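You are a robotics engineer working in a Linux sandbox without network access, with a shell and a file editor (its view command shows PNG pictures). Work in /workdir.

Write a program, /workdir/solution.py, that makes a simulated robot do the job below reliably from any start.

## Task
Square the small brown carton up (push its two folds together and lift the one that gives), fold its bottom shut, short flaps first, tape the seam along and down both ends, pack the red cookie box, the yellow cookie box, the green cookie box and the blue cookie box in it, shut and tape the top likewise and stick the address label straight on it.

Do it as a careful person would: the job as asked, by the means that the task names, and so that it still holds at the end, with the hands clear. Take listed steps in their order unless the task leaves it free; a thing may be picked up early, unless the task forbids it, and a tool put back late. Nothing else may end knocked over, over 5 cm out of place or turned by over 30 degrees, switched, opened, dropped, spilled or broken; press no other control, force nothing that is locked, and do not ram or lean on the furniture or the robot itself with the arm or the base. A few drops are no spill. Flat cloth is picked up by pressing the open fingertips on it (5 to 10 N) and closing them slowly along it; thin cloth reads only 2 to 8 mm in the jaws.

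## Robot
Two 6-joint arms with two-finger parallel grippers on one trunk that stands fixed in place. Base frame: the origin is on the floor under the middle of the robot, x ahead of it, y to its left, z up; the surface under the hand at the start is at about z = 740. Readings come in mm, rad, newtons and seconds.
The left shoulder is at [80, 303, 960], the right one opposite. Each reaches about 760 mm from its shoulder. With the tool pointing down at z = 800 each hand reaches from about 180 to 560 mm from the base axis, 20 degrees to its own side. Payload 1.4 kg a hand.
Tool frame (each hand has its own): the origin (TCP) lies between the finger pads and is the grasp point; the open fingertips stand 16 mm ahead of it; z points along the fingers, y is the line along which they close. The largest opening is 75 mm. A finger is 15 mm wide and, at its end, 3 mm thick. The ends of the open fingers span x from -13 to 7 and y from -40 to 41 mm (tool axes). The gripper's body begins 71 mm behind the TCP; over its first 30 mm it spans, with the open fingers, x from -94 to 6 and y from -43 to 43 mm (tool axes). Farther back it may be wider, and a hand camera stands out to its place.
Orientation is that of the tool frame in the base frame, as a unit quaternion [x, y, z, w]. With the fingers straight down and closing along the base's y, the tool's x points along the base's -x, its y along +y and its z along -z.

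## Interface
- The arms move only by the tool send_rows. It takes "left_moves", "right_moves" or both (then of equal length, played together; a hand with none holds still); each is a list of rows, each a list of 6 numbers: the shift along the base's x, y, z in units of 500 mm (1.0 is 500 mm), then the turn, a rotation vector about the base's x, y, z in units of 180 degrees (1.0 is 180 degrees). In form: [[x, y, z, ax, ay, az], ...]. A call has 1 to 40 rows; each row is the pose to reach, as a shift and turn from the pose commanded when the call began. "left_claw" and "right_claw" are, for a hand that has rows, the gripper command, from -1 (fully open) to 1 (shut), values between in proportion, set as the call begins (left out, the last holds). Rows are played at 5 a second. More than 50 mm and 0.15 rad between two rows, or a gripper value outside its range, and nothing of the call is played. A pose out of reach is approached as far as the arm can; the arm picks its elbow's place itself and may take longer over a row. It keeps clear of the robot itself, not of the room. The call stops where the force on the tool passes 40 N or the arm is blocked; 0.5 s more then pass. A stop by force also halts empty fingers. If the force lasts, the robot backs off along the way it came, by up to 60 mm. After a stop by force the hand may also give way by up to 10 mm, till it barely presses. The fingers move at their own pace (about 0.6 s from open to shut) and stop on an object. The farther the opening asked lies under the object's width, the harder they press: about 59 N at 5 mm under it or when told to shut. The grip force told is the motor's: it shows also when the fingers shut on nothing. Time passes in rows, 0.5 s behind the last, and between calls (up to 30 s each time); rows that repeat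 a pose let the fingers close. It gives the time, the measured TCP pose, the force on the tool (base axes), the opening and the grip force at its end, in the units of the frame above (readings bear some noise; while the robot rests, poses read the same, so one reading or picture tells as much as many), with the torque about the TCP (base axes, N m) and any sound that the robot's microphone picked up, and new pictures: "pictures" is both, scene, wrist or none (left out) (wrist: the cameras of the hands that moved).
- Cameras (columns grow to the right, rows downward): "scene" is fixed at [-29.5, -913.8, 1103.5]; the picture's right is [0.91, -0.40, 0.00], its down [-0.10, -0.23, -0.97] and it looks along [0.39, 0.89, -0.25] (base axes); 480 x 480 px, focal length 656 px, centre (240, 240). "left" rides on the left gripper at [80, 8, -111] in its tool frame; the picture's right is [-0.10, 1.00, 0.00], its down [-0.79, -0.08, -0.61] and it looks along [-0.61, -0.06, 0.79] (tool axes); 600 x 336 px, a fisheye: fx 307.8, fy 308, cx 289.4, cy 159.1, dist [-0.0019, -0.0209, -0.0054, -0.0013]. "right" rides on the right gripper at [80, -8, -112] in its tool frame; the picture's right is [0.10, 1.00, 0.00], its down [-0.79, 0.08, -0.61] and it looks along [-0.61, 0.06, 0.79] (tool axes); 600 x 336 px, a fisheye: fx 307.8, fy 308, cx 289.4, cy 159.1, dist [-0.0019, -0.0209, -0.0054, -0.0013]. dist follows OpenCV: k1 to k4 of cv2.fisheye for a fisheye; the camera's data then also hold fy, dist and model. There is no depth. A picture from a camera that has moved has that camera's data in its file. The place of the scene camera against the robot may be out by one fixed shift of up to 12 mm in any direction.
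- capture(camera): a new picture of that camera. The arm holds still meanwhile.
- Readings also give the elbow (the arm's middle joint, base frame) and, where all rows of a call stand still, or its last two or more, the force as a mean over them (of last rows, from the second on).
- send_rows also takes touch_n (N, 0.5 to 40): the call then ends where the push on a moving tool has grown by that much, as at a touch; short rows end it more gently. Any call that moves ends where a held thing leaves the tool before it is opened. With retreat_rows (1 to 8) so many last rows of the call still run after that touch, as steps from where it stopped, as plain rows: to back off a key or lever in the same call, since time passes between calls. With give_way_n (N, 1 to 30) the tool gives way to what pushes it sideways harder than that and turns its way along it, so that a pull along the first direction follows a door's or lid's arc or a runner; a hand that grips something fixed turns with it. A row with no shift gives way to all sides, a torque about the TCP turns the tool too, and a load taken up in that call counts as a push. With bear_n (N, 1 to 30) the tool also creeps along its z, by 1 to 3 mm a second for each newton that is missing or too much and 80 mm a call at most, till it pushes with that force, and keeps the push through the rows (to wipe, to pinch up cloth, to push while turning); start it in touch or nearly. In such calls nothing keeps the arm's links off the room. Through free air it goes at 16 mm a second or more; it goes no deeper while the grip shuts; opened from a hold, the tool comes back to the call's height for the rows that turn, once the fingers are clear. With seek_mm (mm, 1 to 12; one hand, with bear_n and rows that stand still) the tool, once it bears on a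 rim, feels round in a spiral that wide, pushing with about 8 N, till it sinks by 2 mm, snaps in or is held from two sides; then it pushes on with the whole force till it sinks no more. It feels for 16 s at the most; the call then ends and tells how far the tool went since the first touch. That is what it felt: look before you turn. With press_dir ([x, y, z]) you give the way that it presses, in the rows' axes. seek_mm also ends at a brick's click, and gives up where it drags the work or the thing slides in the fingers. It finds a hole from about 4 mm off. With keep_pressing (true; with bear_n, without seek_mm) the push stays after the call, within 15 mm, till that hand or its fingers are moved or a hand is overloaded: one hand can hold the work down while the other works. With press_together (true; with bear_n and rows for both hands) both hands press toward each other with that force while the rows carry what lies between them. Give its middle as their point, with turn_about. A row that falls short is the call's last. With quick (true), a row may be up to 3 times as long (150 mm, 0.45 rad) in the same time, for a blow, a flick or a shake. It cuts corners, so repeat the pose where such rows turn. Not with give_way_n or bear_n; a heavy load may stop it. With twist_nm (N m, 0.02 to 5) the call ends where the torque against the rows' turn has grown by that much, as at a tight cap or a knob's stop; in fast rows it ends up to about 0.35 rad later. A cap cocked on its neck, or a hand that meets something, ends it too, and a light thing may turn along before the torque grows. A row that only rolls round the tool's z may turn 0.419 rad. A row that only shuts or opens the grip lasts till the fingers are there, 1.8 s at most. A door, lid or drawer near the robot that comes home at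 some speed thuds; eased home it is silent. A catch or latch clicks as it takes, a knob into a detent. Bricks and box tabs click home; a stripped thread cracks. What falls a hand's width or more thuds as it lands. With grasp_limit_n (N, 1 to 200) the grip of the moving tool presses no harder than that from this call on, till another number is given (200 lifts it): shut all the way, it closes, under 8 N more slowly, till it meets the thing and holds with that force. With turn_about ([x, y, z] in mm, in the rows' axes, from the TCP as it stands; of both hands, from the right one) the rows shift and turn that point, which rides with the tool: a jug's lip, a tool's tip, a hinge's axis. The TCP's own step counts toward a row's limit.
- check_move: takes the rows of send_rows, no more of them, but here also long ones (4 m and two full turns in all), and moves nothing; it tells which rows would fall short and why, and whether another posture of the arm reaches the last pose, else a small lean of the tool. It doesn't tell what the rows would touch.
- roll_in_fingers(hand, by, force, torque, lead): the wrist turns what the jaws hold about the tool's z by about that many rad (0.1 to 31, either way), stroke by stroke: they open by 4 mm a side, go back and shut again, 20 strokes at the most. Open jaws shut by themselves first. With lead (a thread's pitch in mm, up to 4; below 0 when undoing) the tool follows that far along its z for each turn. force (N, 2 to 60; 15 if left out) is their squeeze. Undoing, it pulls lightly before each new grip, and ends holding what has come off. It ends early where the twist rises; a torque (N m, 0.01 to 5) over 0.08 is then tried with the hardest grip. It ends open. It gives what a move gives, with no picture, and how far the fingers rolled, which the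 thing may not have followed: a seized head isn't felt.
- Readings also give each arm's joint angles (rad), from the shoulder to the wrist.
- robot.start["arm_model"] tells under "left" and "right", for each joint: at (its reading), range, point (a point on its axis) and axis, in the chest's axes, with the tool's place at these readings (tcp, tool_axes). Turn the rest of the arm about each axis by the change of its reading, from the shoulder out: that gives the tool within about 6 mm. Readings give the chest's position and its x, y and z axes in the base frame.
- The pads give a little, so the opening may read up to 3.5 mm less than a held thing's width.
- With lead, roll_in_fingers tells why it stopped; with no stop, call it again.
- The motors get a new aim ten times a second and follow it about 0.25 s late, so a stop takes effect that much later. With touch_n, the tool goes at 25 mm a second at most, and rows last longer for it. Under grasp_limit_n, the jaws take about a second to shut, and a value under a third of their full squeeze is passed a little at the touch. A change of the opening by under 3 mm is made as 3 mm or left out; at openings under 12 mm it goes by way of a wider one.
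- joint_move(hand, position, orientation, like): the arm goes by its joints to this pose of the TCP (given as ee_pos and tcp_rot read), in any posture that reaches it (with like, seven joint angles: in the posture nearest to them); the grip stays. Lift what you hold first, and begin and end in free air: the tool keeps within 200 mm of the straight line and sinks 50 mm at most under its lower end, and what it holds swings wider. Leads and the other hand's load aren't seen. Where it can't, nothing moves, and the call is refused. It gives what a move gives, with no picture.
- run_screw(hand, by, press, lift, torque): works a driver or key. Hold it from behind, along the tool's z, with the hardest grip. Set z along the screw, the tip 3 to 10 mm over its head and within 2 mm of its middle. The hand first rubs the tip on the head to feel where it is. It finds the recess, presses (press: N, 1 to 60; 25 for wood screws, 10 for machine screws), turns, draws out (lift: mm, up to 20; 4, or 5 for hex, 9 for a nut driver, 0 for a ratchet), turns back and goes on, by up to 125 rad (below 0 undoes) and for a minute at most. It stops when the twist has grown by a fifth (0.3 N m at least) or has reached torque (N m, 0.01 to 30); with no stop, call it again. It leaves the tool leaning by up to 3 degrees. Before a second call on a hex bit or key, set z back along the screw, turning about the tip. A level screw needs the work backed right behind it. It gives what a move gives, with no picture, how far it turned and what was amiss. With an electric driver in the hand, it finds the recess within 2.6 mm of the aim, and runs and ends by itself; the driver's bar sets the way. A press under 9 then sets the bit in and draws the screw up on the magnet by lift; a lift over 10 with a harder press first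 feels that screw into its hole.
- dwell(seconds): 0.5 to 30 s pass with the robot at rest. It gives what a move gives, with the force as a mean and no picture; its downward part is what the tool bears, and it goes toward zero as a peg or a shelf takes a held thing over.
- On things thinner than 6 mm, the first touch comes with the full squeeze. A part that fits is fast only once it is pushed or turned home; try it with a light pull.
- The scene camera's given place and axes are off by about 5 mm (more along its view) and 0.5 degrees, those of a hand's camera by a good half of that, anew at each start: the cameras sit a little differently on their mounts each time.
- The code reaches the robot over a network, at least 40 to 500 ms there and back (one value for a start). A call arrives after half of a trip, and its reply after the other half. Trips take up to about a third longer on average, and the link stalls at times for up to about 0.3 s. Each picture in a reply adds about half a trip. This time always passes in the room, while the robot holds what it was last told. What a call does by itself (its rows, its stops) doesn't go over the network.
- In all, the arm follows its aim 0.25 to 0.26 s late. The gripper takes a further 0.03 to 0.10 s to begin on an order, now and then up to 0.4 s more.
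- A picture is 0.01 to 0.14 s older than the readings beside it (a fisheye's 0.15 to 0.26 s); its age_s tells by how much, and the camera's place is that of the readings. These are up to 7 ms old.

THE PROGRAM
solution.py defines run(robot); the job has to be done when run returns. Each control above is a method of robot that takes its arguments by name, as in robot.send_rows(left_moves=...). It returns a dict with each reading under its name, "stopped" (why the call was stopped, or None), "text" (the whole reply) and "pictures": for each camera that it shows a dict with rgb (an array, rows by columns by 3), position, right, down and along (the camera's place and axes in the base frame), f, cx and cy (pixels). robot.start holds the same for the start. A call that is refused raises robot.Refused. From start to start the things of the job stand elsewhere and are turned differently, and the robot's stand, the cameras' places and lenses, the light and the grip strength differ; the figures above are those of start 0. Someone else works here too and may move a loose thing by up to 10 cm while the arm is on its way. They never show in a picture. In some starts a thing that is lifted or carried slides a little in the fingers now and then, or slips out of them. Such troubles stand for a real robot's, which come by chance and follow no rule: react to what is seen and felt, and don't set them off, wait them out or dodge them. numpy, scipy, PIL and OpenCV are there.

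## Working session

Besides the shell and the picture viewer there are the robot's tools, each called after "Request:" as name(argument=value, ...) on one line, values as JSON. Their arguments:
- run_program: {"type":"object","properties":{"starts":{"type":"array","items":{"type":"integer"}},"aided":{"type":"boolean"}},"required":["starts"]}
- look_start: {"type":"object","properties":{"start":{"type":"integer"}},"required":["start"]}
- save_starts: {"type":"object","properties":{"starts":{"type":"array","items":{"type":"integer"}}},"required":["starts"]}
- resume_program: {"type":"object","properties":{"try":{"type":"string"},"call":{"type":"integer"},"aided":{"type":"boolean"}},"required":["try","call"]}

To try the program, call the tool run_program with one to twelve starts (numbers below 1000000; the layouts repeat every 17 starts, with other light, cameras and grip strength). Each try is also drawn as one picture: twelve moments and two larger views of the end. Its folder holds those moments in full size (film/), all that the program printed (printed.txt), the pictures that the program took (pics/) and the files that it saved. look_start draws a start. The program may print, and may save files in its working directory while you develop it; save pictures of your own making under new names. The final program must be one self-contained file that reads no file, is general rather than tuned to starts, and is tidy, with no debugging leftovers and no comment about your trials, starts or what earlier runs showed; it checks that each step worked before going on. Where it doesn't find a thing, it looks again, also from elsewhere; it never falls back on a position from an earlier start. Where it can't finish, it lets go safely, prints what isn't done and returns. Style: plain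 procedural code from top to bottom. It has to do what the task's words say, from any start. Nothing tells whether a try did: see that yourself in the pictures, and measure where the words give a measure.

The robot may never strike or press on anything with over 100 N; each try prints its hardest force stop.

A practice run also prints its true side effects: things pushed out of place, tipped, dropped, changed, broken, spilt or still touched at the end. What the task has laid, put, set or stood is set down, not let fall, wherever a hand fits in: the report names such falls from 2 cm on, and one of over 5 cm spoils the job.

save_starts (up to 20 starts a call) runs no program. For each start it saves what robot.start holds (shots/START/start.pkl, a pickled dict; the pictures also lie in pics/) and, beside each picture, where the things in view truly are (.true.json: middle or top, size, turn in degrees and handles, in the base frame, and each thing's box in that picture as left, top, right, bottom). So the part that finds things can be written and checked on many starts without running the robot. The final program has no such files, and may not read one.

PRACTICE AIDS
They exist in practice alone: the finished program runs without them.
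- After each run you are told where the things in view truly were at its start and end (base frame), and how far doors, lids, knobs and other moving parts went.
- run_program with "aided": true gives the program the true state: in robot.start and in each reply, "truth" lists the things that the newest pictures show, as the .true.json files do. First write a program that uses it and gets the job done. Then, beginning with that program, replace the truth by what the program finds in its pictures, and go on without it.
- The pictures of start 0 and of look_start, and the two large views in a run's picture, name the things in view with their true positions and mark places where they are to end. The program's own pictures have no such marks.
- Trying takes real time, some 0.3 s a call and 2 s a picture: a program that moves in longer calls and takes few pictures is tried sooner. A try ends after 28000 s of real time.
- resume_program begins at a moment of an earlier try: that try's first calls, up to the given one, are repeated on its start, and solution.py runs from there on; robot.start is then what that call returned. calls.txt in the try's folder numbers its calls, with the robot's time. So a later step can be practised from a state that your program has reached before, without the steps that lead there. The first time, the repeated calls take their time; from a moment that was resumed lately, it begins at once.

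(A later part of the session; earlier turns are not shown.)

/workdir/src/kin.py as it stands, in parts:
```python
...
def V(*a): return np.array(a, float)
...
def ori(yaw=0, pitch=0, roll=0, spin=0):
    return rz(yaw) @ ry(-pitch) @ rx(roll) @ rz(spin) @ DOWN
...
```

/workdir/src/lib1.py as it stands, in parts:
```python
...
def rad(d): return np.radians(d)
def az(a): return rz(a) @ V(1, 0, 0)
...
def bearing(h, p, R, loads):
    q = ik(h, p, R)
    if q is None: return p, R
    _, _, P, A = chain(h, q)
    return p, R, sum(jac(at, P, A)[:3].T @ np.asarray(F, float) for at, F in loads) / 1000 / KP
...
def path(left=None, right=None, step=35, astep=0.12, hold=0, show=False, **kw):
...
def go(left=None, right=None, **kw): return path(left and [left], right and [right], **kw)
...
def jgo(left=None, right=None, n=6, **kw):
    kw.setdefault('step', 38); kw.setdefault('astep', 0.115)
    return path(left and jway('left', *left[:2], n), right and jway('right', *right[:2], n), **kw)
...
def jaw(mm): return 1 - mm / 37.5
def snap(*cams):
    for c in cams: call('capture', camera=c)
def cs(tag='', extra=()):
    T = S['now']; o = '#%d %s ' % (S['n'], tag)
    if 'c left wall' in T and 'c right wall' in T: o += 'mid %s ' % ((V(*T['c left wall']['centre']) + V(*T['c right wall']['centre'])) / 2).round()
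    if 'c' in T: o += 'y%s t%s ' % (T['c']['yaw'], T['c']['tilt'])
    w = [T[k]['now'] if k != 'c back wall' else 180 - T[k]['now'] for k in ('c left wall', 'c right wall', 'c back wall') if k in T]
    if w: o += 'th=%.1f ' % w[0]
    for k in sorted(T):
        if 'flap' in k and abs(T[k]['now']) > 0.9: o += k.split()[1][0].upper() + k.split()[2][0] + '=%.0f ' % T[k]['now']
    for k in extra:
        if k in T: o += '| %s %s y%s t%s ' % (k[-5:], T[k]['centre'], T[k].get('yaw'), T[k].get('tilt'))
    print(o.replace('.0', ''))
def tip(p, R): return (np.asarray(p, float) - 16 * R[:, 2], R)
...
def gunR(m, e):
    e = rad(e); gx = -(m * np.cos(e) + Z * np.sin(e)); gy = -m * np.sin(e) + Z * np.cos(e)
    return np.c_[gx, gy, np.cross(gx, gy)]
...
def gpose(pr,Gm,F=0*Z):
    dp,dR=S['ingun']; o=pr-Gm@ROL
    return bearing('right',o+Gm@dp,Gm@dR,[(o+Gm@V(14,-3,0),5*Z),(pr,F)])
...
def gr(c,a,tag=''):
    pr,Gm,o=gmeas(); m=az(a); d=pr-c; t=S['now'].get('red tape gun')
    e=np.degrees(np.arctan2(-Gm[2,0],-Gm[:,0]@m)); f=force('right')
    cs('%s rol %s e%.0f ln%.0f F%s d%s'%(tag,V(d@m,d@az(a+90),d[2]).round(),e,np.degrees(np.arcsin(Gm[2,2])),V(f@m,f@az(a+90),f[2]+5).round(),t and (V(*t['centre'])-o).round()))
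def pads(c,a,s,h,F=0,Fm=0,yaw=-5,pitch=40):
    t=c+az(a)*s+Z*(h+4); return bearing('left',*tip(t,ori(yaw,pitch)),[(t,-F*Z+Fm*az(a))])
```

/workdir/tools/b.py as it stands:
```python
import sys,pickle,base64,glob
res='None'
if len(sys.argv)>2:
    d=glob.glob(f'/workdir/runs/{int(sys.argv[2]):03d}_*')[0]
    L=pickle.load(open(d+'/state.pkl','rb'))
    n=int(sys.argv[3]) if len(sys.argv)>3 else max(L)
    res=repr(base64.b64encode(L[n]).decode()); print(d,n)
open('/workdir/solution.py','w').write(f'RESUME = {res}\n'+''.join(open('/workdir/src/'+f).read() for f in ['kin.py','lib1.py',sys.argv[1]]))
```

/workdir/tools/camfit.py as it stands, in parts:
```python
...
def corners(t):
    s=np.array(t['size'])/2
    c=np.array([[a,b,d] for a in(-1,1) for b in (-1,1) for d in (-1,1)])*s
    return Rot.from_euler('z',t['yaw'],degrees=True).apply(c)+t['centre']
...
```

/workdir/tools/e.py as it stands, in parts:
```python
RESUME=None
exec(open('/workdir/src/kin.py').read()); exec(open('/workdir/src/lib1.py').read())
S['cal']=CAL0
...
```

```bash
cd /workdir; python3 tools/v.py -t 065 -c 2 -s 1.4 1 2 3
```

```text
Traceback (most recent call last):
  File "/workdir/tools/v.py", line 9, in <module>
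    fs=[F[int(x[1:])] if x[0]=='f' else glob.glob(d+'/pics/'+x+'*.png')[0] if '_' in x else P[int(x)] for x in a] or P
                                                                                            ~^^^^^^^^
IndexError: list index out of range
```

View /workdir/view/a.png

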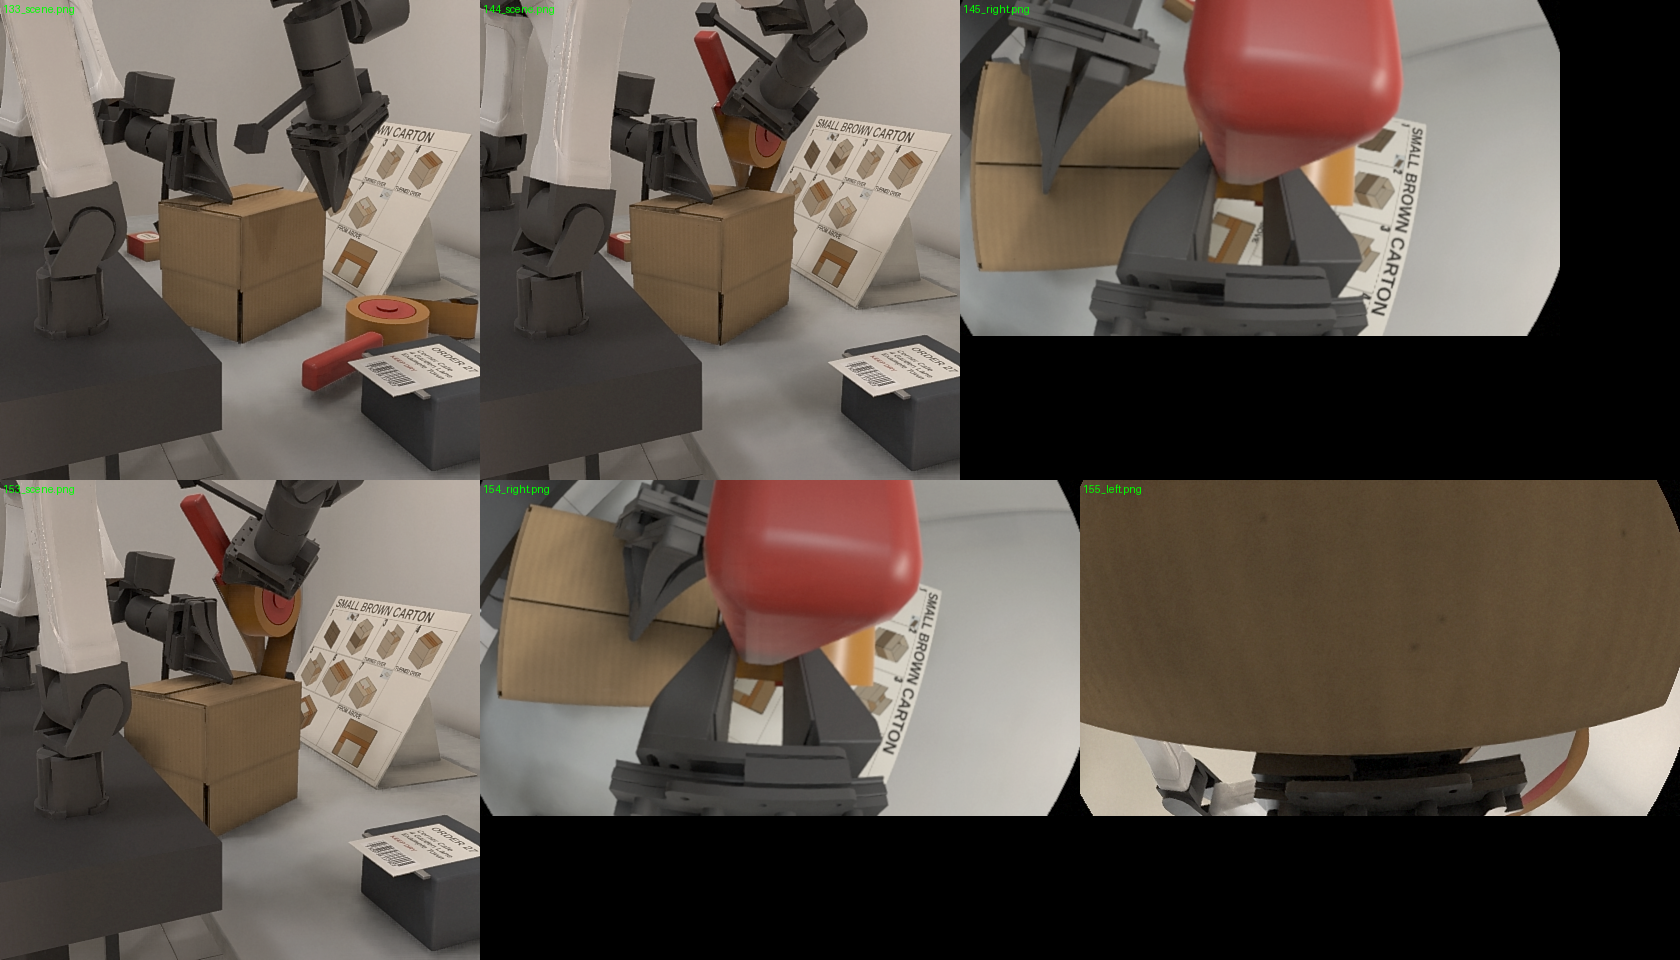

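```bash
cd /workdir; python3 tools/v.py -t 065 -c 3 -s 1.1
```

```text
/workdir/runs/065_start0 ['161_scene', '162_right', '163_left'] (1848, 528)
```

View /workdir/view/a.png

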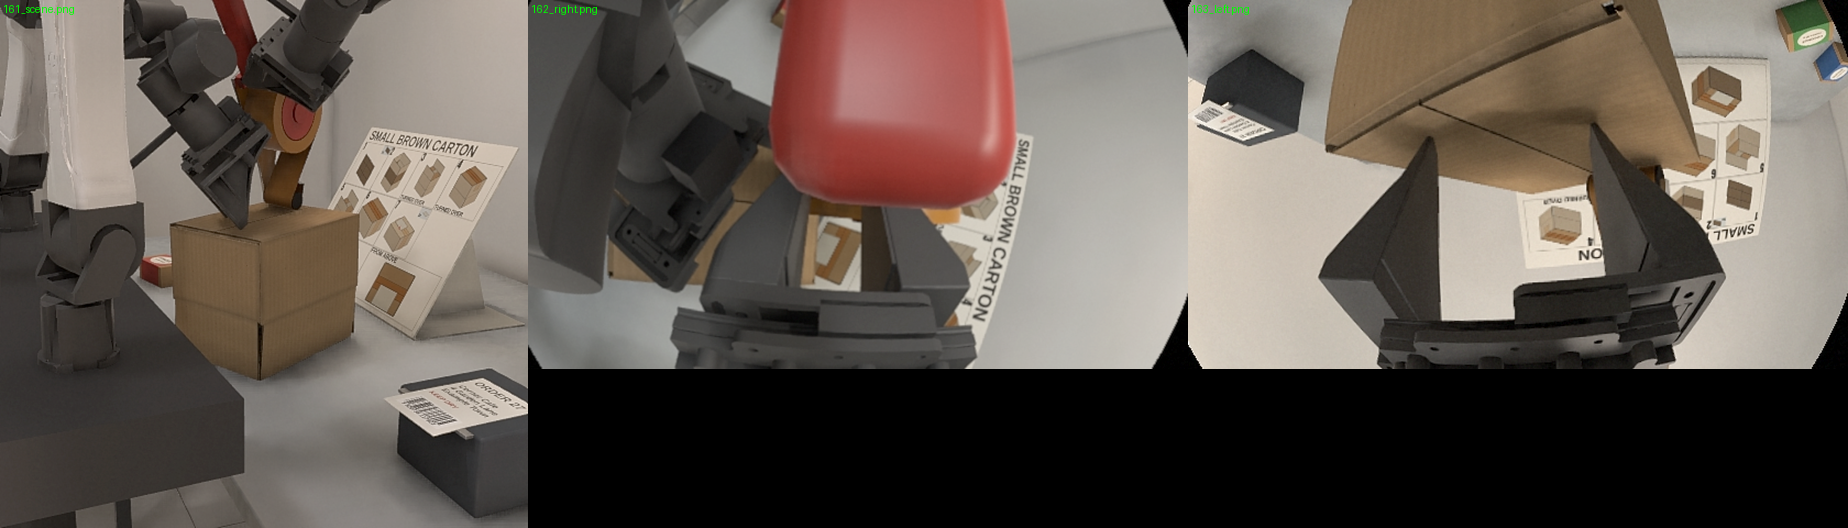

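```bash
cd /workdir; cat tools/z.py; python3 - <<'EOF'
from PIL import Image
a=Image.open('/workdir/runs/065_start0/pics/161_scene.png').crop((200,130,340,240)).resize((840,660),Image.LANCZOS)
b=Image.open('/workdir/runs/065_start0/film.png'); print(b.size)
c=Image.open('/workdir/runs/064_start0/film.png')
A=Image.new('RGB',(b.width,660+2*420)); A.paste(a,(0,0)); A.paste(b.crop((0,b.height-420,b.width,b.height)),(0,660)); A.paste(c.crop((0,b.height-420,b.width,b.height)),(0,1080)); A.save('/workdir/view/a.png')
EOF
```

```text
import sys,glob
from PIL import Image
import numpy as np
# z.py [-t TRY] name cx cy half ... : zoomed crops side by side
a=sys.argv[1:]; t='*'
if a[0]=='-t': t=a[1]+'*'; a=a[2:]
d=sorted(glob.glob('/workdir/runs/'+t))[-1]; ims=[]
for i in range(0,len(a),4):
    f=(glob.glob(d+'/pics/'+a[i]+'*.png')+glob.glob(d+'/film/'+a[i]+'*.png'))[0]; x,y,h=map(int,a[i+1:i+4])
    im=Image.open(f).convert('RGB').crop((x-h,y-h,x+h,y+h)).resize((480,480),Image.BICUBIC)
    ims.append((255*(np.asarray(im)/255.)**0.65).astype(np.uint8))
Image.fromarray(np.hstack(ims)).save('/workdir/view/a.png')
(1280, 1000)
```

View /workdir/view/a.png

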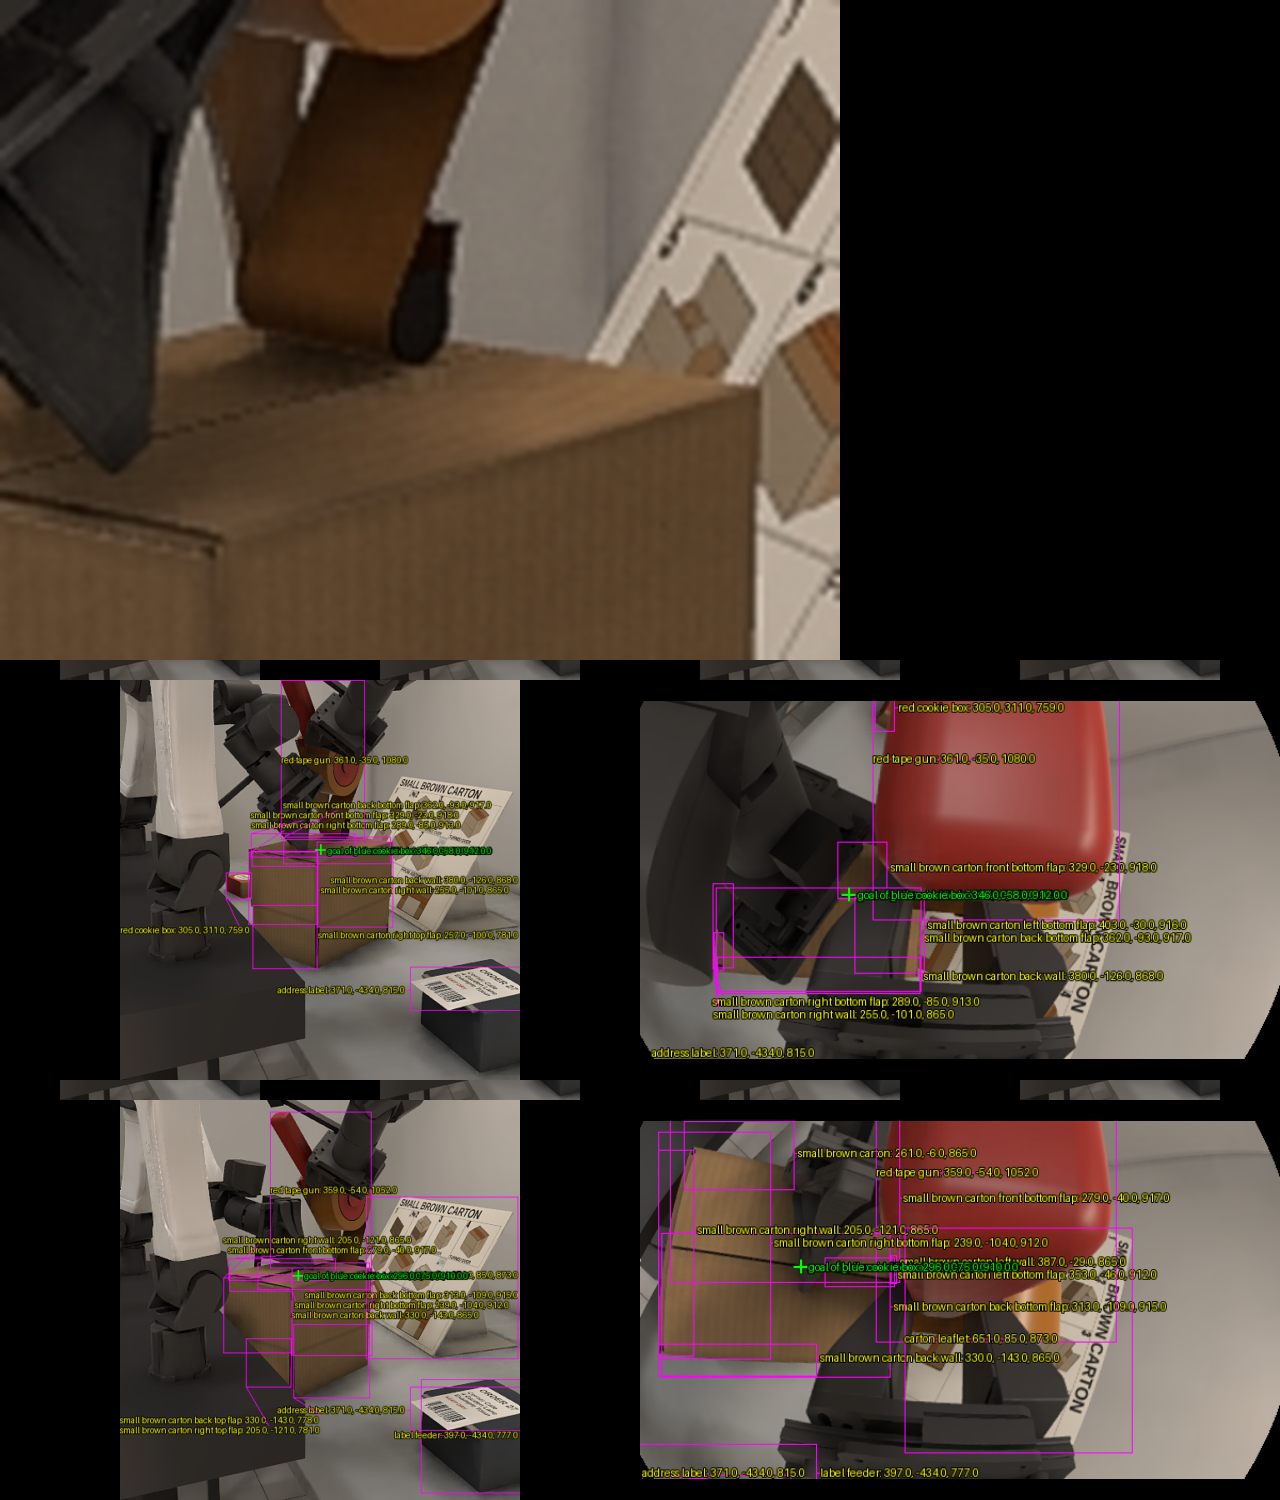

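```bash
cd /workdir; python3 - <<'EOF'
s=open('/workdir/src/lib1.py').read()
s=s.replace("""    if 'c left wall' in T and 'c right wall' in T: o += 'mid %s ' % ((V(*T['c left wall']['centre']) + V(*T['c right wall']['centre'])) / 2).round()
""","""    if 'c left wall' in T and 'c right wall' in T: o += 'mid %s ' % ((V(*T['c left wall']['centre']) + V(*T['c right wall']['centre'])) / 2).round()
    elif 'c inside' in T: o += 'in %s ' % V(*T['c inside']['top'])
""")
s+='''def inside():
    t=S['T']['c inside']; return V(*t['top']),t['yaw']
'''
s=s.replace("if 'flap' in k and abs(T[k]['now']) > 0.9:","if 'flap' in k and abs(T[k]['now']) > 2.5 and abs(T[k]['now']-90) > 1.5:")
open('/workdir/src/lib1.py','w').write(s)
EOF
cat > src/p1.py <<'EOF'
def main():
    c0,a=S['ca']; c,a=inside(); c[2]=918; m=az(a); print(c0,c)
    def W(s,z,e,Fm=0,Fz=0): return gpose(c+m*s+Z*z,gunR(m,e),m*Fm+Z*Fz)
    def B(s,z,e,Fm=0,Fz=0,hold=1,**k):
        go(right=W(s,z,e,Fm,Fz),left=pads(c0,a,50,0,12,-Fm),hold=hold,step=4,**k); gr(c,a,'F%d z%d'%(Fm,z))
    for F in (4,6,8,10):
        B(-125,-35,68); B(-114.5,-35,66,F,hold=8); B(-114.5,-22,66,F)
        if 'heard' in S['last']: break
    for z in (-12,0): B(-114.5,z,62,5,0)
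    for x in (30,60,90):
        cx,sx=np.cos(rad(x)),np.sin(rad(x)); B(-103-11.5*cx,11.5*sx,55,5*cx,-5*sx)
    B(-85,11.5,55,0,-6)
    snap('scene')
EOF
python3 tools/b.py p1.py 65 117
```

```text
/workdir/runs/065_start0 117
```

Request:
resume_program(try="065_start0", call=117, aided=true)

```text
start 0: the program ran to its end; ended at 239 s after 10 calls; force stops 0; side effects: post carton back bottom is still touched; post carton front bottom is still touched; tape gun is still touched; picture: runs/066_start0/film.png
truly, at the start (base frame, mm): small brown carton middle [350.0, 84.0, 741.0], turned -99.0 degrees; red cookie box middle [305.0, 311.0, 759.0], turned -77.0 degrees; small brown carton inside top [306.0, 91.0, 818.0], turned -99.0 degrees; yellow cookie box middle [413.0, 425.0, 759.0], turned -144.0 degrees; green cookie box middle [437.0, 292.0, 759.0], turned -54.0 degrees; blue cookie box middle [534.0, 454.0, 759.0], turned 179.0 degrees; address label middle [371.0, -434.0, 815.0], turned -90.0 degrees; small brown carton back bottom flap middle [239.0, -50.0, 750.0], turned to 0.0 degrees (shut 90.0, open 0.0); small brown carton back wall middle [326.0, -64.0, 750.0], turned to 178.0 degrees (shut 90.0, open 0.0); small brown carton right wall middle [322.0, -89.0, 744.0], turned to 2.0 degrees (shut 90.0, open 0.0); small brown carton front bottom flap middle [263.0, 98.0, 741.0], turned to 0.0 degrees (shut 90.0, open 0.0); small brown carton left bottom flap middle [271.0, 122.0, 748.0], turned to 0.0 degrees (shut 90.0, open 0.0); small brown carton left wall middle [354.0, 108.0, 748.0], turned to 2.0 degrees (shut 90.0, open 0.0); small brown carton back top flap middle [413.0, -78.0, 750.0], turned to 0.0 degrees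 (shut 90.0, open 0.0); small brown carton right top flap middle [405.0, -103.0, 744.0], turned to -0.0 degrees (shut 90.0, open 0.0); small brown carton front top flap middle [437.0, 70.0, 741.0], turned to 0.0 degrees (shut 90.0, open 0.0)
truly, at the end (base frame, mm): small brown carton middle [315.0, 18.0, 865.0], turned -153.0 degrees; red cookie box middle [305.0, 311.0, 759.0], turned -77.0 degrees; small brown carton inside top [349.0, -51.0, 910.0], turned -153.0 degrees; address label middle [371.0, -434.0, 815.0], turned -90.0 degrees; small brown carton right bottom flap middle [292.0, -79.0, 912.0], turned to 90.0 degrees (shut 90.0, open 0.0); small brown carton front bottom flap middle [332.0, -16.0, 915.0], turned to 90.3 degrees (shut 90.0, open 0.0); red tape gun middle [387.0, -27.0, 1073.0], turned 31.0 degrees; small brown carton back bottom flap middle [366.0, -86.0, 915.0], turned to 90.3 degrees (shut 90.0, open 0.0); small brown carton right wall middle [258.0, -97.0, 865.0], turned to 89.8 degrees (shut 90.0, open 0.0); small brown carton left bottom flap middle [406.0, -22.0, 912.0], turned to 90.1 degrees (shut 90.0, open 0.0); small brown carton back wall middle [383.0, -119.0, 865.0], turned to 90.2 degrees (shut 90.0, open 0.0); small brown carton right top flap middle [258.0, -96.0, 781.0], turned to -0.0 degrees (shut 90.0, open 0.0); small brown carton back top flap middle [382.0, -117.0, 778.0], turned to 3.6 degrees (shut 90.0, open 0.0); carton leaflet middle [651.0, 85.0, 873.0], turned -93.0 degrees; label feeder middle [397.0, -434.0, 777.0], turned -90.0 degrees
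truly, parts that move: small brown carton back bottom flap turns from 90 (shut) to 0 (open) degrees: 0 at the start, 0 to 90.3 on the way, 90.3 at the end; small brown carton back wall turns from 90 (shut) to 0 (open) degrees: 178 at the start, 90.2 to 178 on the way, 90.2 at the end; small brown carton right wall turns from 90 (shut) to 0 (open) degrees: 2 at the start, 2 to 89.8 on the way, 89.8 at the end; small brown carton front bottom flap turns from 90 (shut) to 0 (open) degrees: 0 at the start, 0 to 90.3 on the way, 90.3 at the end; small brown carton left bottom flap turns from 90 (shut) to 0 (open) degrees: 0 at the start, 0 to 90.1 on the way, 90.1 at the end; small brown carton left wall turns from 90 (shut) to 0 (open) degrees: 2 at the start, 2 to 2 on the way, 2 at the end; small brown carton back top flap turns from 90 (shut) to 0 (open) degrees: 0 at the start, 0 to 3.6 on the way, 3.6 at the end; small brown carton right top flap turns from 90 (shut) to 0 (open) degrees: -0 at the start, -0 to -0 on the way, -0 at the end
[352.  -47.5 918. ] [349. -50. 918.]
#118 F0 z-35 rol [-128.   -2.  -31.] e67 ln-0 F[-2.  1.  2.] d[-1.  4. -3.] in [349. -50. 910.] y-153 t90 th=89.7 Bt=3 
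#119 F4 z-35 rol [-113.   -4.  -34.] e67 ln-1 F[-6.  0.  3.] d[-0.  3.  1.] in [349. -50. 910.] y-153 t90 th=89.8 Bt=3 
   heard: rip #120 F4 z-22 rol [-111.   -4.  -19.] e67 ln-1 F[-1. -1.  1.] d[1. 2. 0.] in [349. -50. 910.] y-153 t90 th=89.8 Bt=3 
#121 F5 z-12 rol [-111.   -2.  -14.] e63 ln-1 F[-8.  0.  2.] d[0. 2. 1.] in [349. -51. 910.] y-153 t90 th=89.8 Bt=3 
   heard: rip #122 F5 z0 rol [-104.  -13.    2.] e64 ln-3 F[-2. -0.  4.] d[-1.  2.  2.] in [349. -51. 910.] y-153 t90 th=89.8 Bt=3 
#123 F4 z5 rol [-84. -17.   8.] e60 ln-3 F[-1.  1.  9.] d[-3.  2.  1.] in [349. -51. 910.] y-153 t90 th=89.8 Bt=3 
#124 F2 z9 rol [-85. -16.   8.] e59 ln-3 F[-1. -0.  8.] d[-4.  2.  1.] in [349. -51. 910.] y-153 t90 th=89.8 Bt=4 
#125 F0 z11 rol [-95.  -6.   8.] e57 ln-1 F[-2.  1.  7.] d[-4.  2.  2.] in [349. -51. 910.] y-153 t90 th=89.8 Bt=4 
#126 F0 z11 rol [-83.   1.   7.] e56 ln0 F[-2.  0.  6.] d[-3.  2.  1.] in [349. -51. 910.] y-153 t90 th=89.8 Bt=4 
calls 127
```

```bash
cd /workdir; ls runs/066_start0/pics | tail -2; python3 tools/z.py '1*_scene' 285 190 45; grep -i -n "heard" runs/066_start0/printed.txt | head -3
```

```text
162_scene.json
162_scene.png
4:   heard: rip #120 F4 z-22 rol [-111.   -4.  -19.] e67 ln-1 F[-1. -1.  1.] d[1. 2. 0.] in [349. -50. 910.] y-153 t90 th=89.8 Bt=3 
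6:   heard: rip #122 F5 z0 rol [-104.  -13.    2.] e64 ln-3 F[-2. -0.  4.] d[-1.  2.  2.] in [349. -51. 910.] y-153 t90 th=89.8 Bt=3 
```

View /workdir/view/a.png

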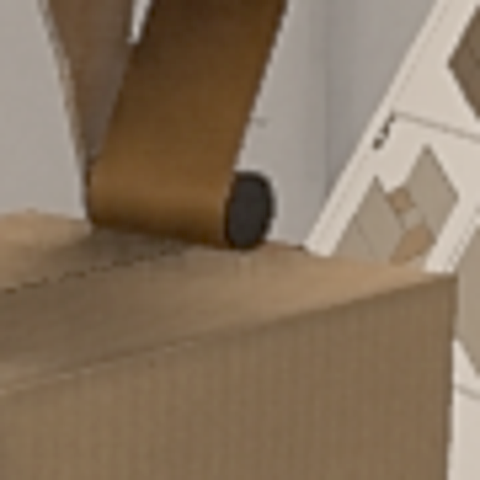

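```bash
cd /workdir
cat > src/p1.py <<'EOF'
def main():
    c0,a=S['ca']; c,a=inside(); c[2]=918; m=az(a); print(c0,c)
    def W(s,z,e,Fm=0,Fz=0): return gpose(c+m*s+Z*z,gunR(m,e),m*Fm+Z*Fz)
    def B(s,z,e,Fm=0,Fz=0,hold=1,**k):
        go(right=W(s,z,e,Fm,Fz),hold=hold,step=4,**k); gr(c,a,'F%d z%d'%(Fm,z))
    for s in (-70,-55): B(s,11.5,62,0,-6)
    snap('scene')
    go(left=pads(c0,a,60,70),step=10); cs()
    jgo(left=(V(330,170,990),ori(-20,30))); jgo(left=(V(545,120,915),ori(-55,35)),hold=2); snap('left'); cs()
    go(right=W(-55,50,55),step=5,hold=2); snap('left','scene'); gr(c,a)
EOF
python3 tools/b.py p1.py 66 127
```

```text
/workdir/runs/066_start0 127
```

Request:
resume_program(try="066_start0", call=127, aided=true)

```text
start 0: the program ran to its end; ended at 253 s after 10 calls; force stops 0; side effects: tape gun is still touched; picture: runs/067_start0/film.png
truly, at the start (base frame, mm): small brown carton middle [350.0, 84.0, 741.0], turned -99.0 degrees; red cookie box middle [305.0, 311.0, 759.0], turned -77.0 degrees; small brown carton inside top [306.0, 91.0, 818.0], turned -99.0 degrees; yellow cookie box middle [413.0, 425.0, 759.0], turned -144.0 degrees; green cookie box middle [437.0, 292.0, 759.0], turned -54.0 degrees; blue cookie box middle [534.0, 454.0, 759.0], turned 179.0 degrees; address label middle [371.0, -434.0, 815.0], turned -90.0 degrees; small brown carton back bottom flap middle [239.0, -50.0, 750.0], turned to 0.0 degrees (shut 90.0, open 0.0); small brown carton back wall middle [326.0, -64.0, 750.0], turned to 178.0 degrees (shut 90.0, open 0.0); small brown carton right wall middle [322.0, -89.0, 744.0], turned to 2.0 degrees (shut 90.0, open 0.0); small brown carton front bottom flap middle [263.0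, 98.0, 741.0], turned to 0.0 degrees (shut 90.0, open 0.0); small brown carton left bottom flap middle [271.0, 122.0, 748.0], turned to 0.0 degrees (shut 90.0, open 0.0); small brown carton left wall middle [354.0, 108.0, 748.0], turned to 2.0 degrees (shut 90.0, open 0.0); small brown carton back top flap middle [413.0, -78.0, 750.0], turned to 0.0 degrees (shut 90.0, open 0.0); small brown carton right top flap middle [405.0, -103.0, 744.0], turned to -0.0 degrees (shut 90.0, open 0.0); small brown carton front top flap middle [437.0, 70.0, 741.0], turned to 0.0 degrees (shut 90.0, open 0.0)
truly, at the end (base frame, mm): small brown carton middle [307.0, 30.0, 865.0], turned -152.0 degrees; red cookie box middle [305.0, 311.0, 759.0], turned -77.0 degrees; small brown carton inside top [343.0, -38.0, 910.0], turned -152.0 degrees; blue cookie box middle [534.0, 454.0, 759.0], turned 179.0 degrees; address label middle [371.0, -434.0, 815.0], turned -90.0 degrees; red tape gun middle [366.0, -56.0, 1120.0], turned -9.0 degrees; carton leaflet middle [651.0, 85.0, 873.0], turned -93.0 degrees; small brown carton left wall middle [432.0, 10.0, 865.0], turned to 89.8 degrees (shut 90.0, open 0.0); small brown carton left bottom flap middle [399.0, -8.0, 912.0], turned to 90.0 degrees (shut 90.0, open 0.0); small brown carton left top flap middle [432.0, 10.0, 781.0], turned to 0.0 degrees (shut 90.0, open 0.0); small brown carton back bottom flap middle [361.0, -72.0, 915.0], turned to 90.3 degrees (shut 90.0, open 0.0); small brown carton right bottom flap middle [287.0, -68.0, 912.0], turned to 90.0 degrees (shut 90.0, open 0.0); small brown carton front bottom flap middle [325.0, -4.0, 915.0], turned to 90.3 degrees (shut 90.0, open 0.0); small brown carton back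 wall middle [379.0, -105.0, 865.0], turned to 90.2 degrees (shut 90.0, open 0.0); small brown carton right wall middle [253.0, -86.0, 865.0], turned to 89.8 degrees (shut 90.0, open 0.0); small brown carton front top flap middle [307.0, 29.0, 778.0], turned to 0.8 degrees (shut 90.0, open 0.0)
truly, parts that move: small brown carton back bottom flap turns from 90 (shut) to 0 (open) degrees: 0 at the start, 0 to 90.3 on the way, 90.3 at the end; small brown carton back wall turns from 90 (shut) to 0 (open) degrees: 178 at the start, 90.2 to 178 on the way, 90.2 at the end; small brown carton right wall turns from 90 (shut) to 0 (open) degrees: 2 at the start, 2 to 89.8 on the way, 89.8 at the end; small brown carton front bottom flap turns from 90 (shut) to 0 (open) degrees: 0 at the start, 0 to 90.3 on the way, 90.3 at the end; small brown carton left bottom flap turns from 90 (shut) to 0 (open) degrees: 0 at the start, 0 to 90.1 on the way, 90 at the end; small brown carton left wall turns from 90 (shut) to 0 (open) degrees: 2 at the start, 2 to 89.8 on the way, 89.8 at the end; small brown carton back top flap turns from 90 (shut) to 0 (open) degrees: 0 at the start, 0 to 0.8 on the way, 0.8 at the end; small brown carton right top flap turns from 90 (shut) to 0 (open) degrees: -0 at the start, -0 to -0 on the way, -0 at the end
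[352.  -47.5 918. ] [349. -51. 918.]
   heard: rip #128 F0 z11 rol [-70.   3.   8.] e62 ln1 F[ 1. -0.  4.] d[-2.  0.  1.] in [349. -51. 910.] y-153 t90 th=89.8 
   heard: rip #129 F0 z11 rol [-58.   4.   8.] e62 ln1 F[-2.  1.  6.] d[-3.  2.  2.] in [349. -51. 910.] y-153 t90 th=89.8 
#131  in [347. -47. 910.] y-153 t90 th=89.8 
#132 l at [329.3 168.7 991.4] err [-0.7 -1.3  1.4] [-0.1 -0.1 -0.1] F [ 1.  -1.   0.8] op 70.4
     the left forearm leant on something, up to 17 N:  heard: snap
#134  mid [344. -40. 865.] y-152 t90 th=89.8 
#137  rol [-55.  -3.  53.] e55 ln-1 F[-1.  2.  1.] d[  4. -14.   3.] mid [342. -38. 865.] y-152 t90 th=89.8 
calls 137
```

```bash
cd /workdir; python3 tools/v.py -c 2 -s 1.3 -- -4 -3 -2 -1 2>/dev/null || python3 tools/v.py -c 2 -s 1.3 -4 -3 -1 -2
```

```text
/workdir/runs/067_start0 ['164_scene', '167_scene', '171_left', '173_left', '174_scene'] (1404, 1248)
```

View /workdir/view/a.png

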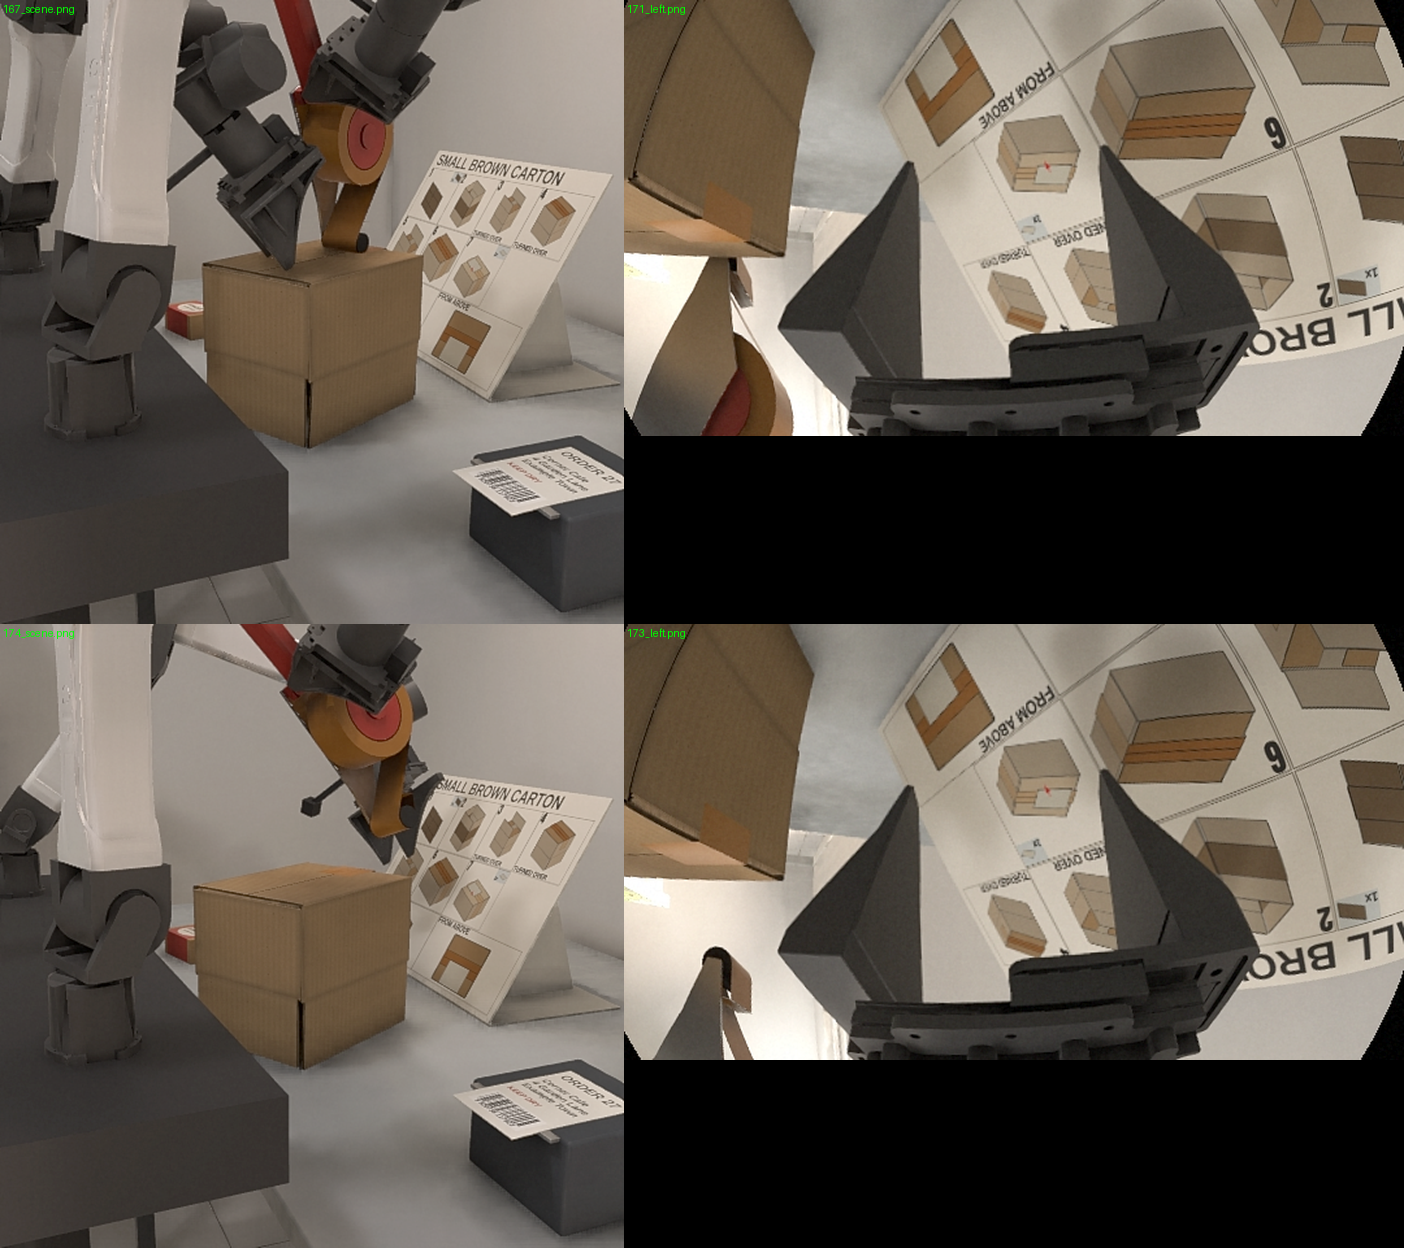

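```bash
cd /workdir
cat > src/p1.py <<'EOF'
def main():
    c0,a=S['ca']; c,a=inside(); c[2]=918; m=az(a); n=az(a-90)
    def W(s,z,e,Fm=0,Fz=0): return gpose(c+m*s+Z*z,gunR(m,e),m*Fm+Z*Fz)
    def B(s,z,e,Fm=0,Fz=0,hold=1,**k):
        go(right=W(s,z,e,Fm,Fz),hold=hold,step=5,**k); gr(c,a,'')
    p,R=S['aim']['left'][:2]
    path(left=[(p+Z*15,R),(p+Z*20+n*150,R)],step=20); cs()
    for s in (-20,20,60): B(s,11.5,55,0,-6)
    c,a=inside(); c[2]=918; m=az(a); n=az(a-90)
    def H(h,F=0,Fm=0):
        t=c+n*52-m*10+Z*(h+4); return bearing('left',*tip(t,ori(-50,40)),[(t,-F*Z+Fm*m)])
    go(left=H(25),left_claw=jaw(50)); go(left=H(0,10),step=6,hold=1); cs()
    B(90,11.5,50,0,-6)
    for x in (90,60,30,0):
        cx,sx=np.cos(rad(x)),np.sin(rad(x)); B(103+11.5*cx,11.5*sx,45,-4*cx,-4*sx,left=H(0,10,3*cx))
    for z,e in ((-15,42),(-30,38),(-45,36),(-60,36)): B(114.5,z,e,-4,0)
    snap('scene')
    for e in (45,52,60,68): B(114.5,-60,e,-4,0,hold=4)
    B(140,-60,60); snap('scene')
EOF
python3 tools/b.py p1.py 67 130
```

```text
/workdir/runs/067_start0 130
```

Request:
resume_program(try="067_start0", call=130, aided=true)

```text
start 0: the program ran to its end; ended at 285 s after 22 calls; force stops 0; side effects: post carton front bottom is still touched; tape gun is still touched; picture: runs/068_start0/film.png
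truly, at the start (base frame, mm): small brown carton middle [350.0, 84.0, 741.0], turned -99.0 degrees; red cookie box middle [305.0, 311.0, 759.0], turned -77.0 degrees; small brown carton inside top [306.0, 91.0, 818.0], turned -99.0 degrees; yellow cookie box middle [413.0, 425.0, 759.0], turned -144.0 degrees; green cookie box middle [437.0, 292.0, 759.0], turned -54.0 degrees; blue cookie box middle [534.0, 454.0, 759.0], turned 179.0 degrees; address label middle [371.0, -434.0, 815.0], turned -90.0 degrees; small brown carton back bottom flap middle [239.0, -50.0, 750.0], turned to 0.0 degrees (shut 90.0, open 0.0); small brown carton back wall middle [326.0, -64.0, 750.0], turned to 178.0 degrees (shut 90.0, open 0.0); small brown carton right wall middle [322.0, -89.0, 744.0], turned to 2.0 degrees (shut 90.0, open 0.0); small brown carton front bottom flap middle [263.0, 98.0, 741.0], turned to 0.0 degrees (shut 90.0, open 0.0); small brown carton left bottom flap middle [271.0, 122.0, 748.0], turned to 0.0 degrees (shut 90.0, open 0.0); small brown carton left wall middle [354.0, 108.0, 748.0], turned to 2.0 degrees (shut 90.0, open 0.0); small brown carton back top flap middle [413.0, -78.0, 750.0], turned to 0.0 degrees (shut 90.0, open 0.0); small brown carton right top flap middle [405.0, -103.0, 744.0], turned to -0.0 degrees (shut 90.0, open 0.0); small brown carton front top flap middle [437.0, 70.0, 741.0], turned to 0.0 degrees (shut 90.0, open 0.0)
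truly, at the end (base frame, mm): small brown carton middle [318.0, 11.0, 865.0], turned -153.0 degrees; red cookie box middle [305.0, 311.0, 759.0], turned -77.0 degrees; small brown carton inside top [352.0, -57.0, 910.0], turned -153.0 degrees; yellow cookie box middle [413.0, 425.0, 759.0], turned -144.0 degrees; green cookie box middle [437.0, 292.0, 759.0], turned -54.0 degrees; blue cookie box middle [534.0, 454.0, 759.0], turned 179.0 degrees; address label middle [371.0, -434.0, 815.0], turned -90.0 degrees; small brown carton front bottom flap middle [335.0, -23.0, 915.0], turned to 90.3 degrees (shut 90.0, open 0.0); red tape gun middle [212.0, -105.0, 1062.0], turned 38.0 degrees; small brown carton right bottom flap middle [296.0, -86.0, 911.0], turned to 90.0 degrees (shut 90.0, open 0.0); small brown carton back bottom flap middle [369.0, -92.0, 915.0], turned to 90.3 degrees (shut 90.0, open 0.0); small brown carton right wall middle [262.0, -103.0, 865.0], turned to 89.8 degrees (shut 90.0, open 0.0); small brown carton front top flap middle [316.0, 15.0, 777.0], turned to -6.3 degrees (shut 90.0, open 0.0); small brown carton back wall middle [387.0, -126.0, 865.0], turned to 90.2 degrees (shut 90.0, open 0.0); small brown carton right top flap middle [261.0, -103.0, 780.0], turned to -0.0 degrees (shut 90.0, open 0.0); small brown carton left top flap middle [443.0, -12.0, 780.0], turned to 0.0 degrees (shut 90.0, open 0.0)
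truly, parts that move: small brown carton back bottom flap turns from 90 (shut) to 0 (open) degrees: 0 at the start, 0 to 90.3 on the way, 90.3 at the end; small brown carton back wall turns from 90 (shut) to 0 (open) degrees: 178 at the start, 90.2 to 178 on the way, 90.2 at the end; small brown carton right wall turns from 90 (shut) to 0 (open) degrees: 2 at the start, 2 to 89.8 on the way, 89.8 at the end; small brown carton front bottom flap turns from 90 (shut) to 0 (open) degrees: 0 at the start, 0 to 90.3 on the way, 90.3 at the end; small brown carton left bottom flap turns from 90 (shut) to 0 (open) degrees: 0 at the start, 0 to 90.1 on the way, 90 at the end; small brown carton left wall turns from 90 (shut) to 0 (open) degrees: 2 at the start, 2 to 2 on the way, 2 at the end; small brown carton back top flap turns from 90 (shut) to 0 (open) degrees: 0 at the start, 0 to 0 on the way, 0 at the end; small brown carton right top flap turns from 90 (shut) to 0 (open) degrees: -0 at the start, -0 to -0 on the way, -0 at the end
#131  in [349. -50. 910.] y-153 t90 th=89.8 
   heard: rip, rip #132  rol [-19.   5.   7.] e56 ln1 F[-1.  0.  5.] d[-3.  2.  1.] in [349. -50. 910.] y-153 t90 th=89.8 
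   heard: rip, rip #133  rol [21.  5.  7.] e56 ln1 F[-1. -0.  6.] d[-3.  2.  1.] in [349. -50. 910.] y-153 t90 th=89.8 
   heard: rip #134  rol [62.  6.  7.] e56 ln1 F[-1.  0.  6.] d[-3.  2.  1.] in [349. -50. 910.] y-153 t90 th=89.8 
#136  in [353. -58. 909.] y-153 t90 th=89.8 Ft=-7 
   heard: rip #137  rol [92.  4.  7.] e51 ln1 F[-1. -0.  7.] d[-3.  2.  2.] in [353. -58. 909.] y-153 t90 th=89.8 Ft=-7 
#138  rol [120.   3.  -6.] e49 ln0 F[-0. -0.  2.] d[-3.  1.  0.] in [353. -58. 909.] y-153 t90 th=89.8 Ft=-7 
#139  rol [113.  11.  -1.] e46 ln3 F[ 1. -1.  2.] d[-3.  1. -1.] in [353. -58. 909.] y-153 t90 th=89.8 Ft=-7 
#140  rol [95. 13. 14.] e41 ln3 F[ 0. -0.  1.] d[-4.  1. -1.] in [353. -58. 909.] y-153 t90 th=89.8 Ft=-7 
#141  rol [84.  9. 25.] e37 ln2 F[-1. -0.  2.] d[-4.  1. -1.] in [353. -58. 909.] y-153 t90 th=89.8 Ft=-7 
#142  rol [85.  8. 10.] e34 ln2 F[-1.  0.  2.] d[-4.  2. -0.] in [353. -58. 909.] y-153 t90 th=89.8 Ft=-7 
#143  rol [84.  3.  8.] e29 ln1 F[ 1. -1.  2.] d[-2.  4. -1.] in [353. -58. 909.] y-153 t90 th=89.8 Ft=-7 
#144  rol [76.  2.  8.] e24 ln-1 F[-0. -0.  4.] d[ 1.  4. -1.] in [353. -58. 909.] y-153 t90 th=89.8 Ft=-7 
   heard: rip #145  rol [69.  1.  7.] e21 ln-1 F[ 1. -1.  7.] d[ 2.  3. -1.] in [353. -58. 909.] y-153 t90 th=89.8 Ft=-7 
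#147  rol [61. -4.  5.] e29 ln-0 F[ 2. -1.  5.] d[-3.  1.  1.] in [353. -58. 909.] y-153 t90 th=89.8 Ft=-7 
#148  rol [51. -6.  6.] e35 ln-0 F[ 1. -1.  6.] d[-2.  1.  1.] in [353. -58. 909.] y-153 t90 th=89.8 Ft=-7 
#149  rol [ 49. -12.   4.] e43 ln-1 F[8. 2. 9.] d[-3.  1.  2.] in [352. -57. 910.] y-153 t90 th=89.8 Ft=-6 
#150  rol [ 67. -35.   5.] e54 ln-6 F[13.  4. 12.] d[-4.  0.  4.] in [352. -56. 910.] y-153 t90 th=89.8 Ft=-5 
#151  rol [ 82. -23.   5.] e45 ln-4 F[-1. -0. 10.] d[-3.  3.  3.] in [352. -57. 910.] y-153 t90 th=89.8 Ft=-6 
calls 152
```

```bash
cd /workdir
cat > src/p1.py <<'EOF'
def main():
    c,a=inside(); c[2]=916; m=az(a); n=az(a-90)
    def W(s,z,e,Fm=0,Fz=0): return gpose(c+m*s+Z*z,gunR(m,e),m*Fm+Z*Fz)
    hp=S['aim']['left'][:2]; t=hp[0]+16*hp[1][:,2]
    def B(s,z,e,Fm=0,Fz=0,hold=1,**k):
        go(right=W(s,z,e,Fm,Fz),left=bearing('left',*hp,[(t,-10*Z-.7*Fm*m)]),hold=hold,step=5,**k); gr(c,a,'')
    B(98,11.5,45,0,-1.5); B(110,8,45,0,-.5); B(117,-3,45); B(117,-14,42); B(114.5,-14,40,-4)
    for z,e in ((-30,38),(-45,36),(-58,36)): B(114.5,z,e,-4,0)
    snap('scene')
    for e in (43,50,57,64,71):
        B(114.5,-58,e,-4,0,hold=4)
        if 'snap' in str(S['last'].get('heard')): break
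    B(114.5,-58,e); B(135,-58,e); snap('scene')
EOF
python3 tools/b.py p1.py 68 137
```

```text
/workdir/runs/068_start0 137
```

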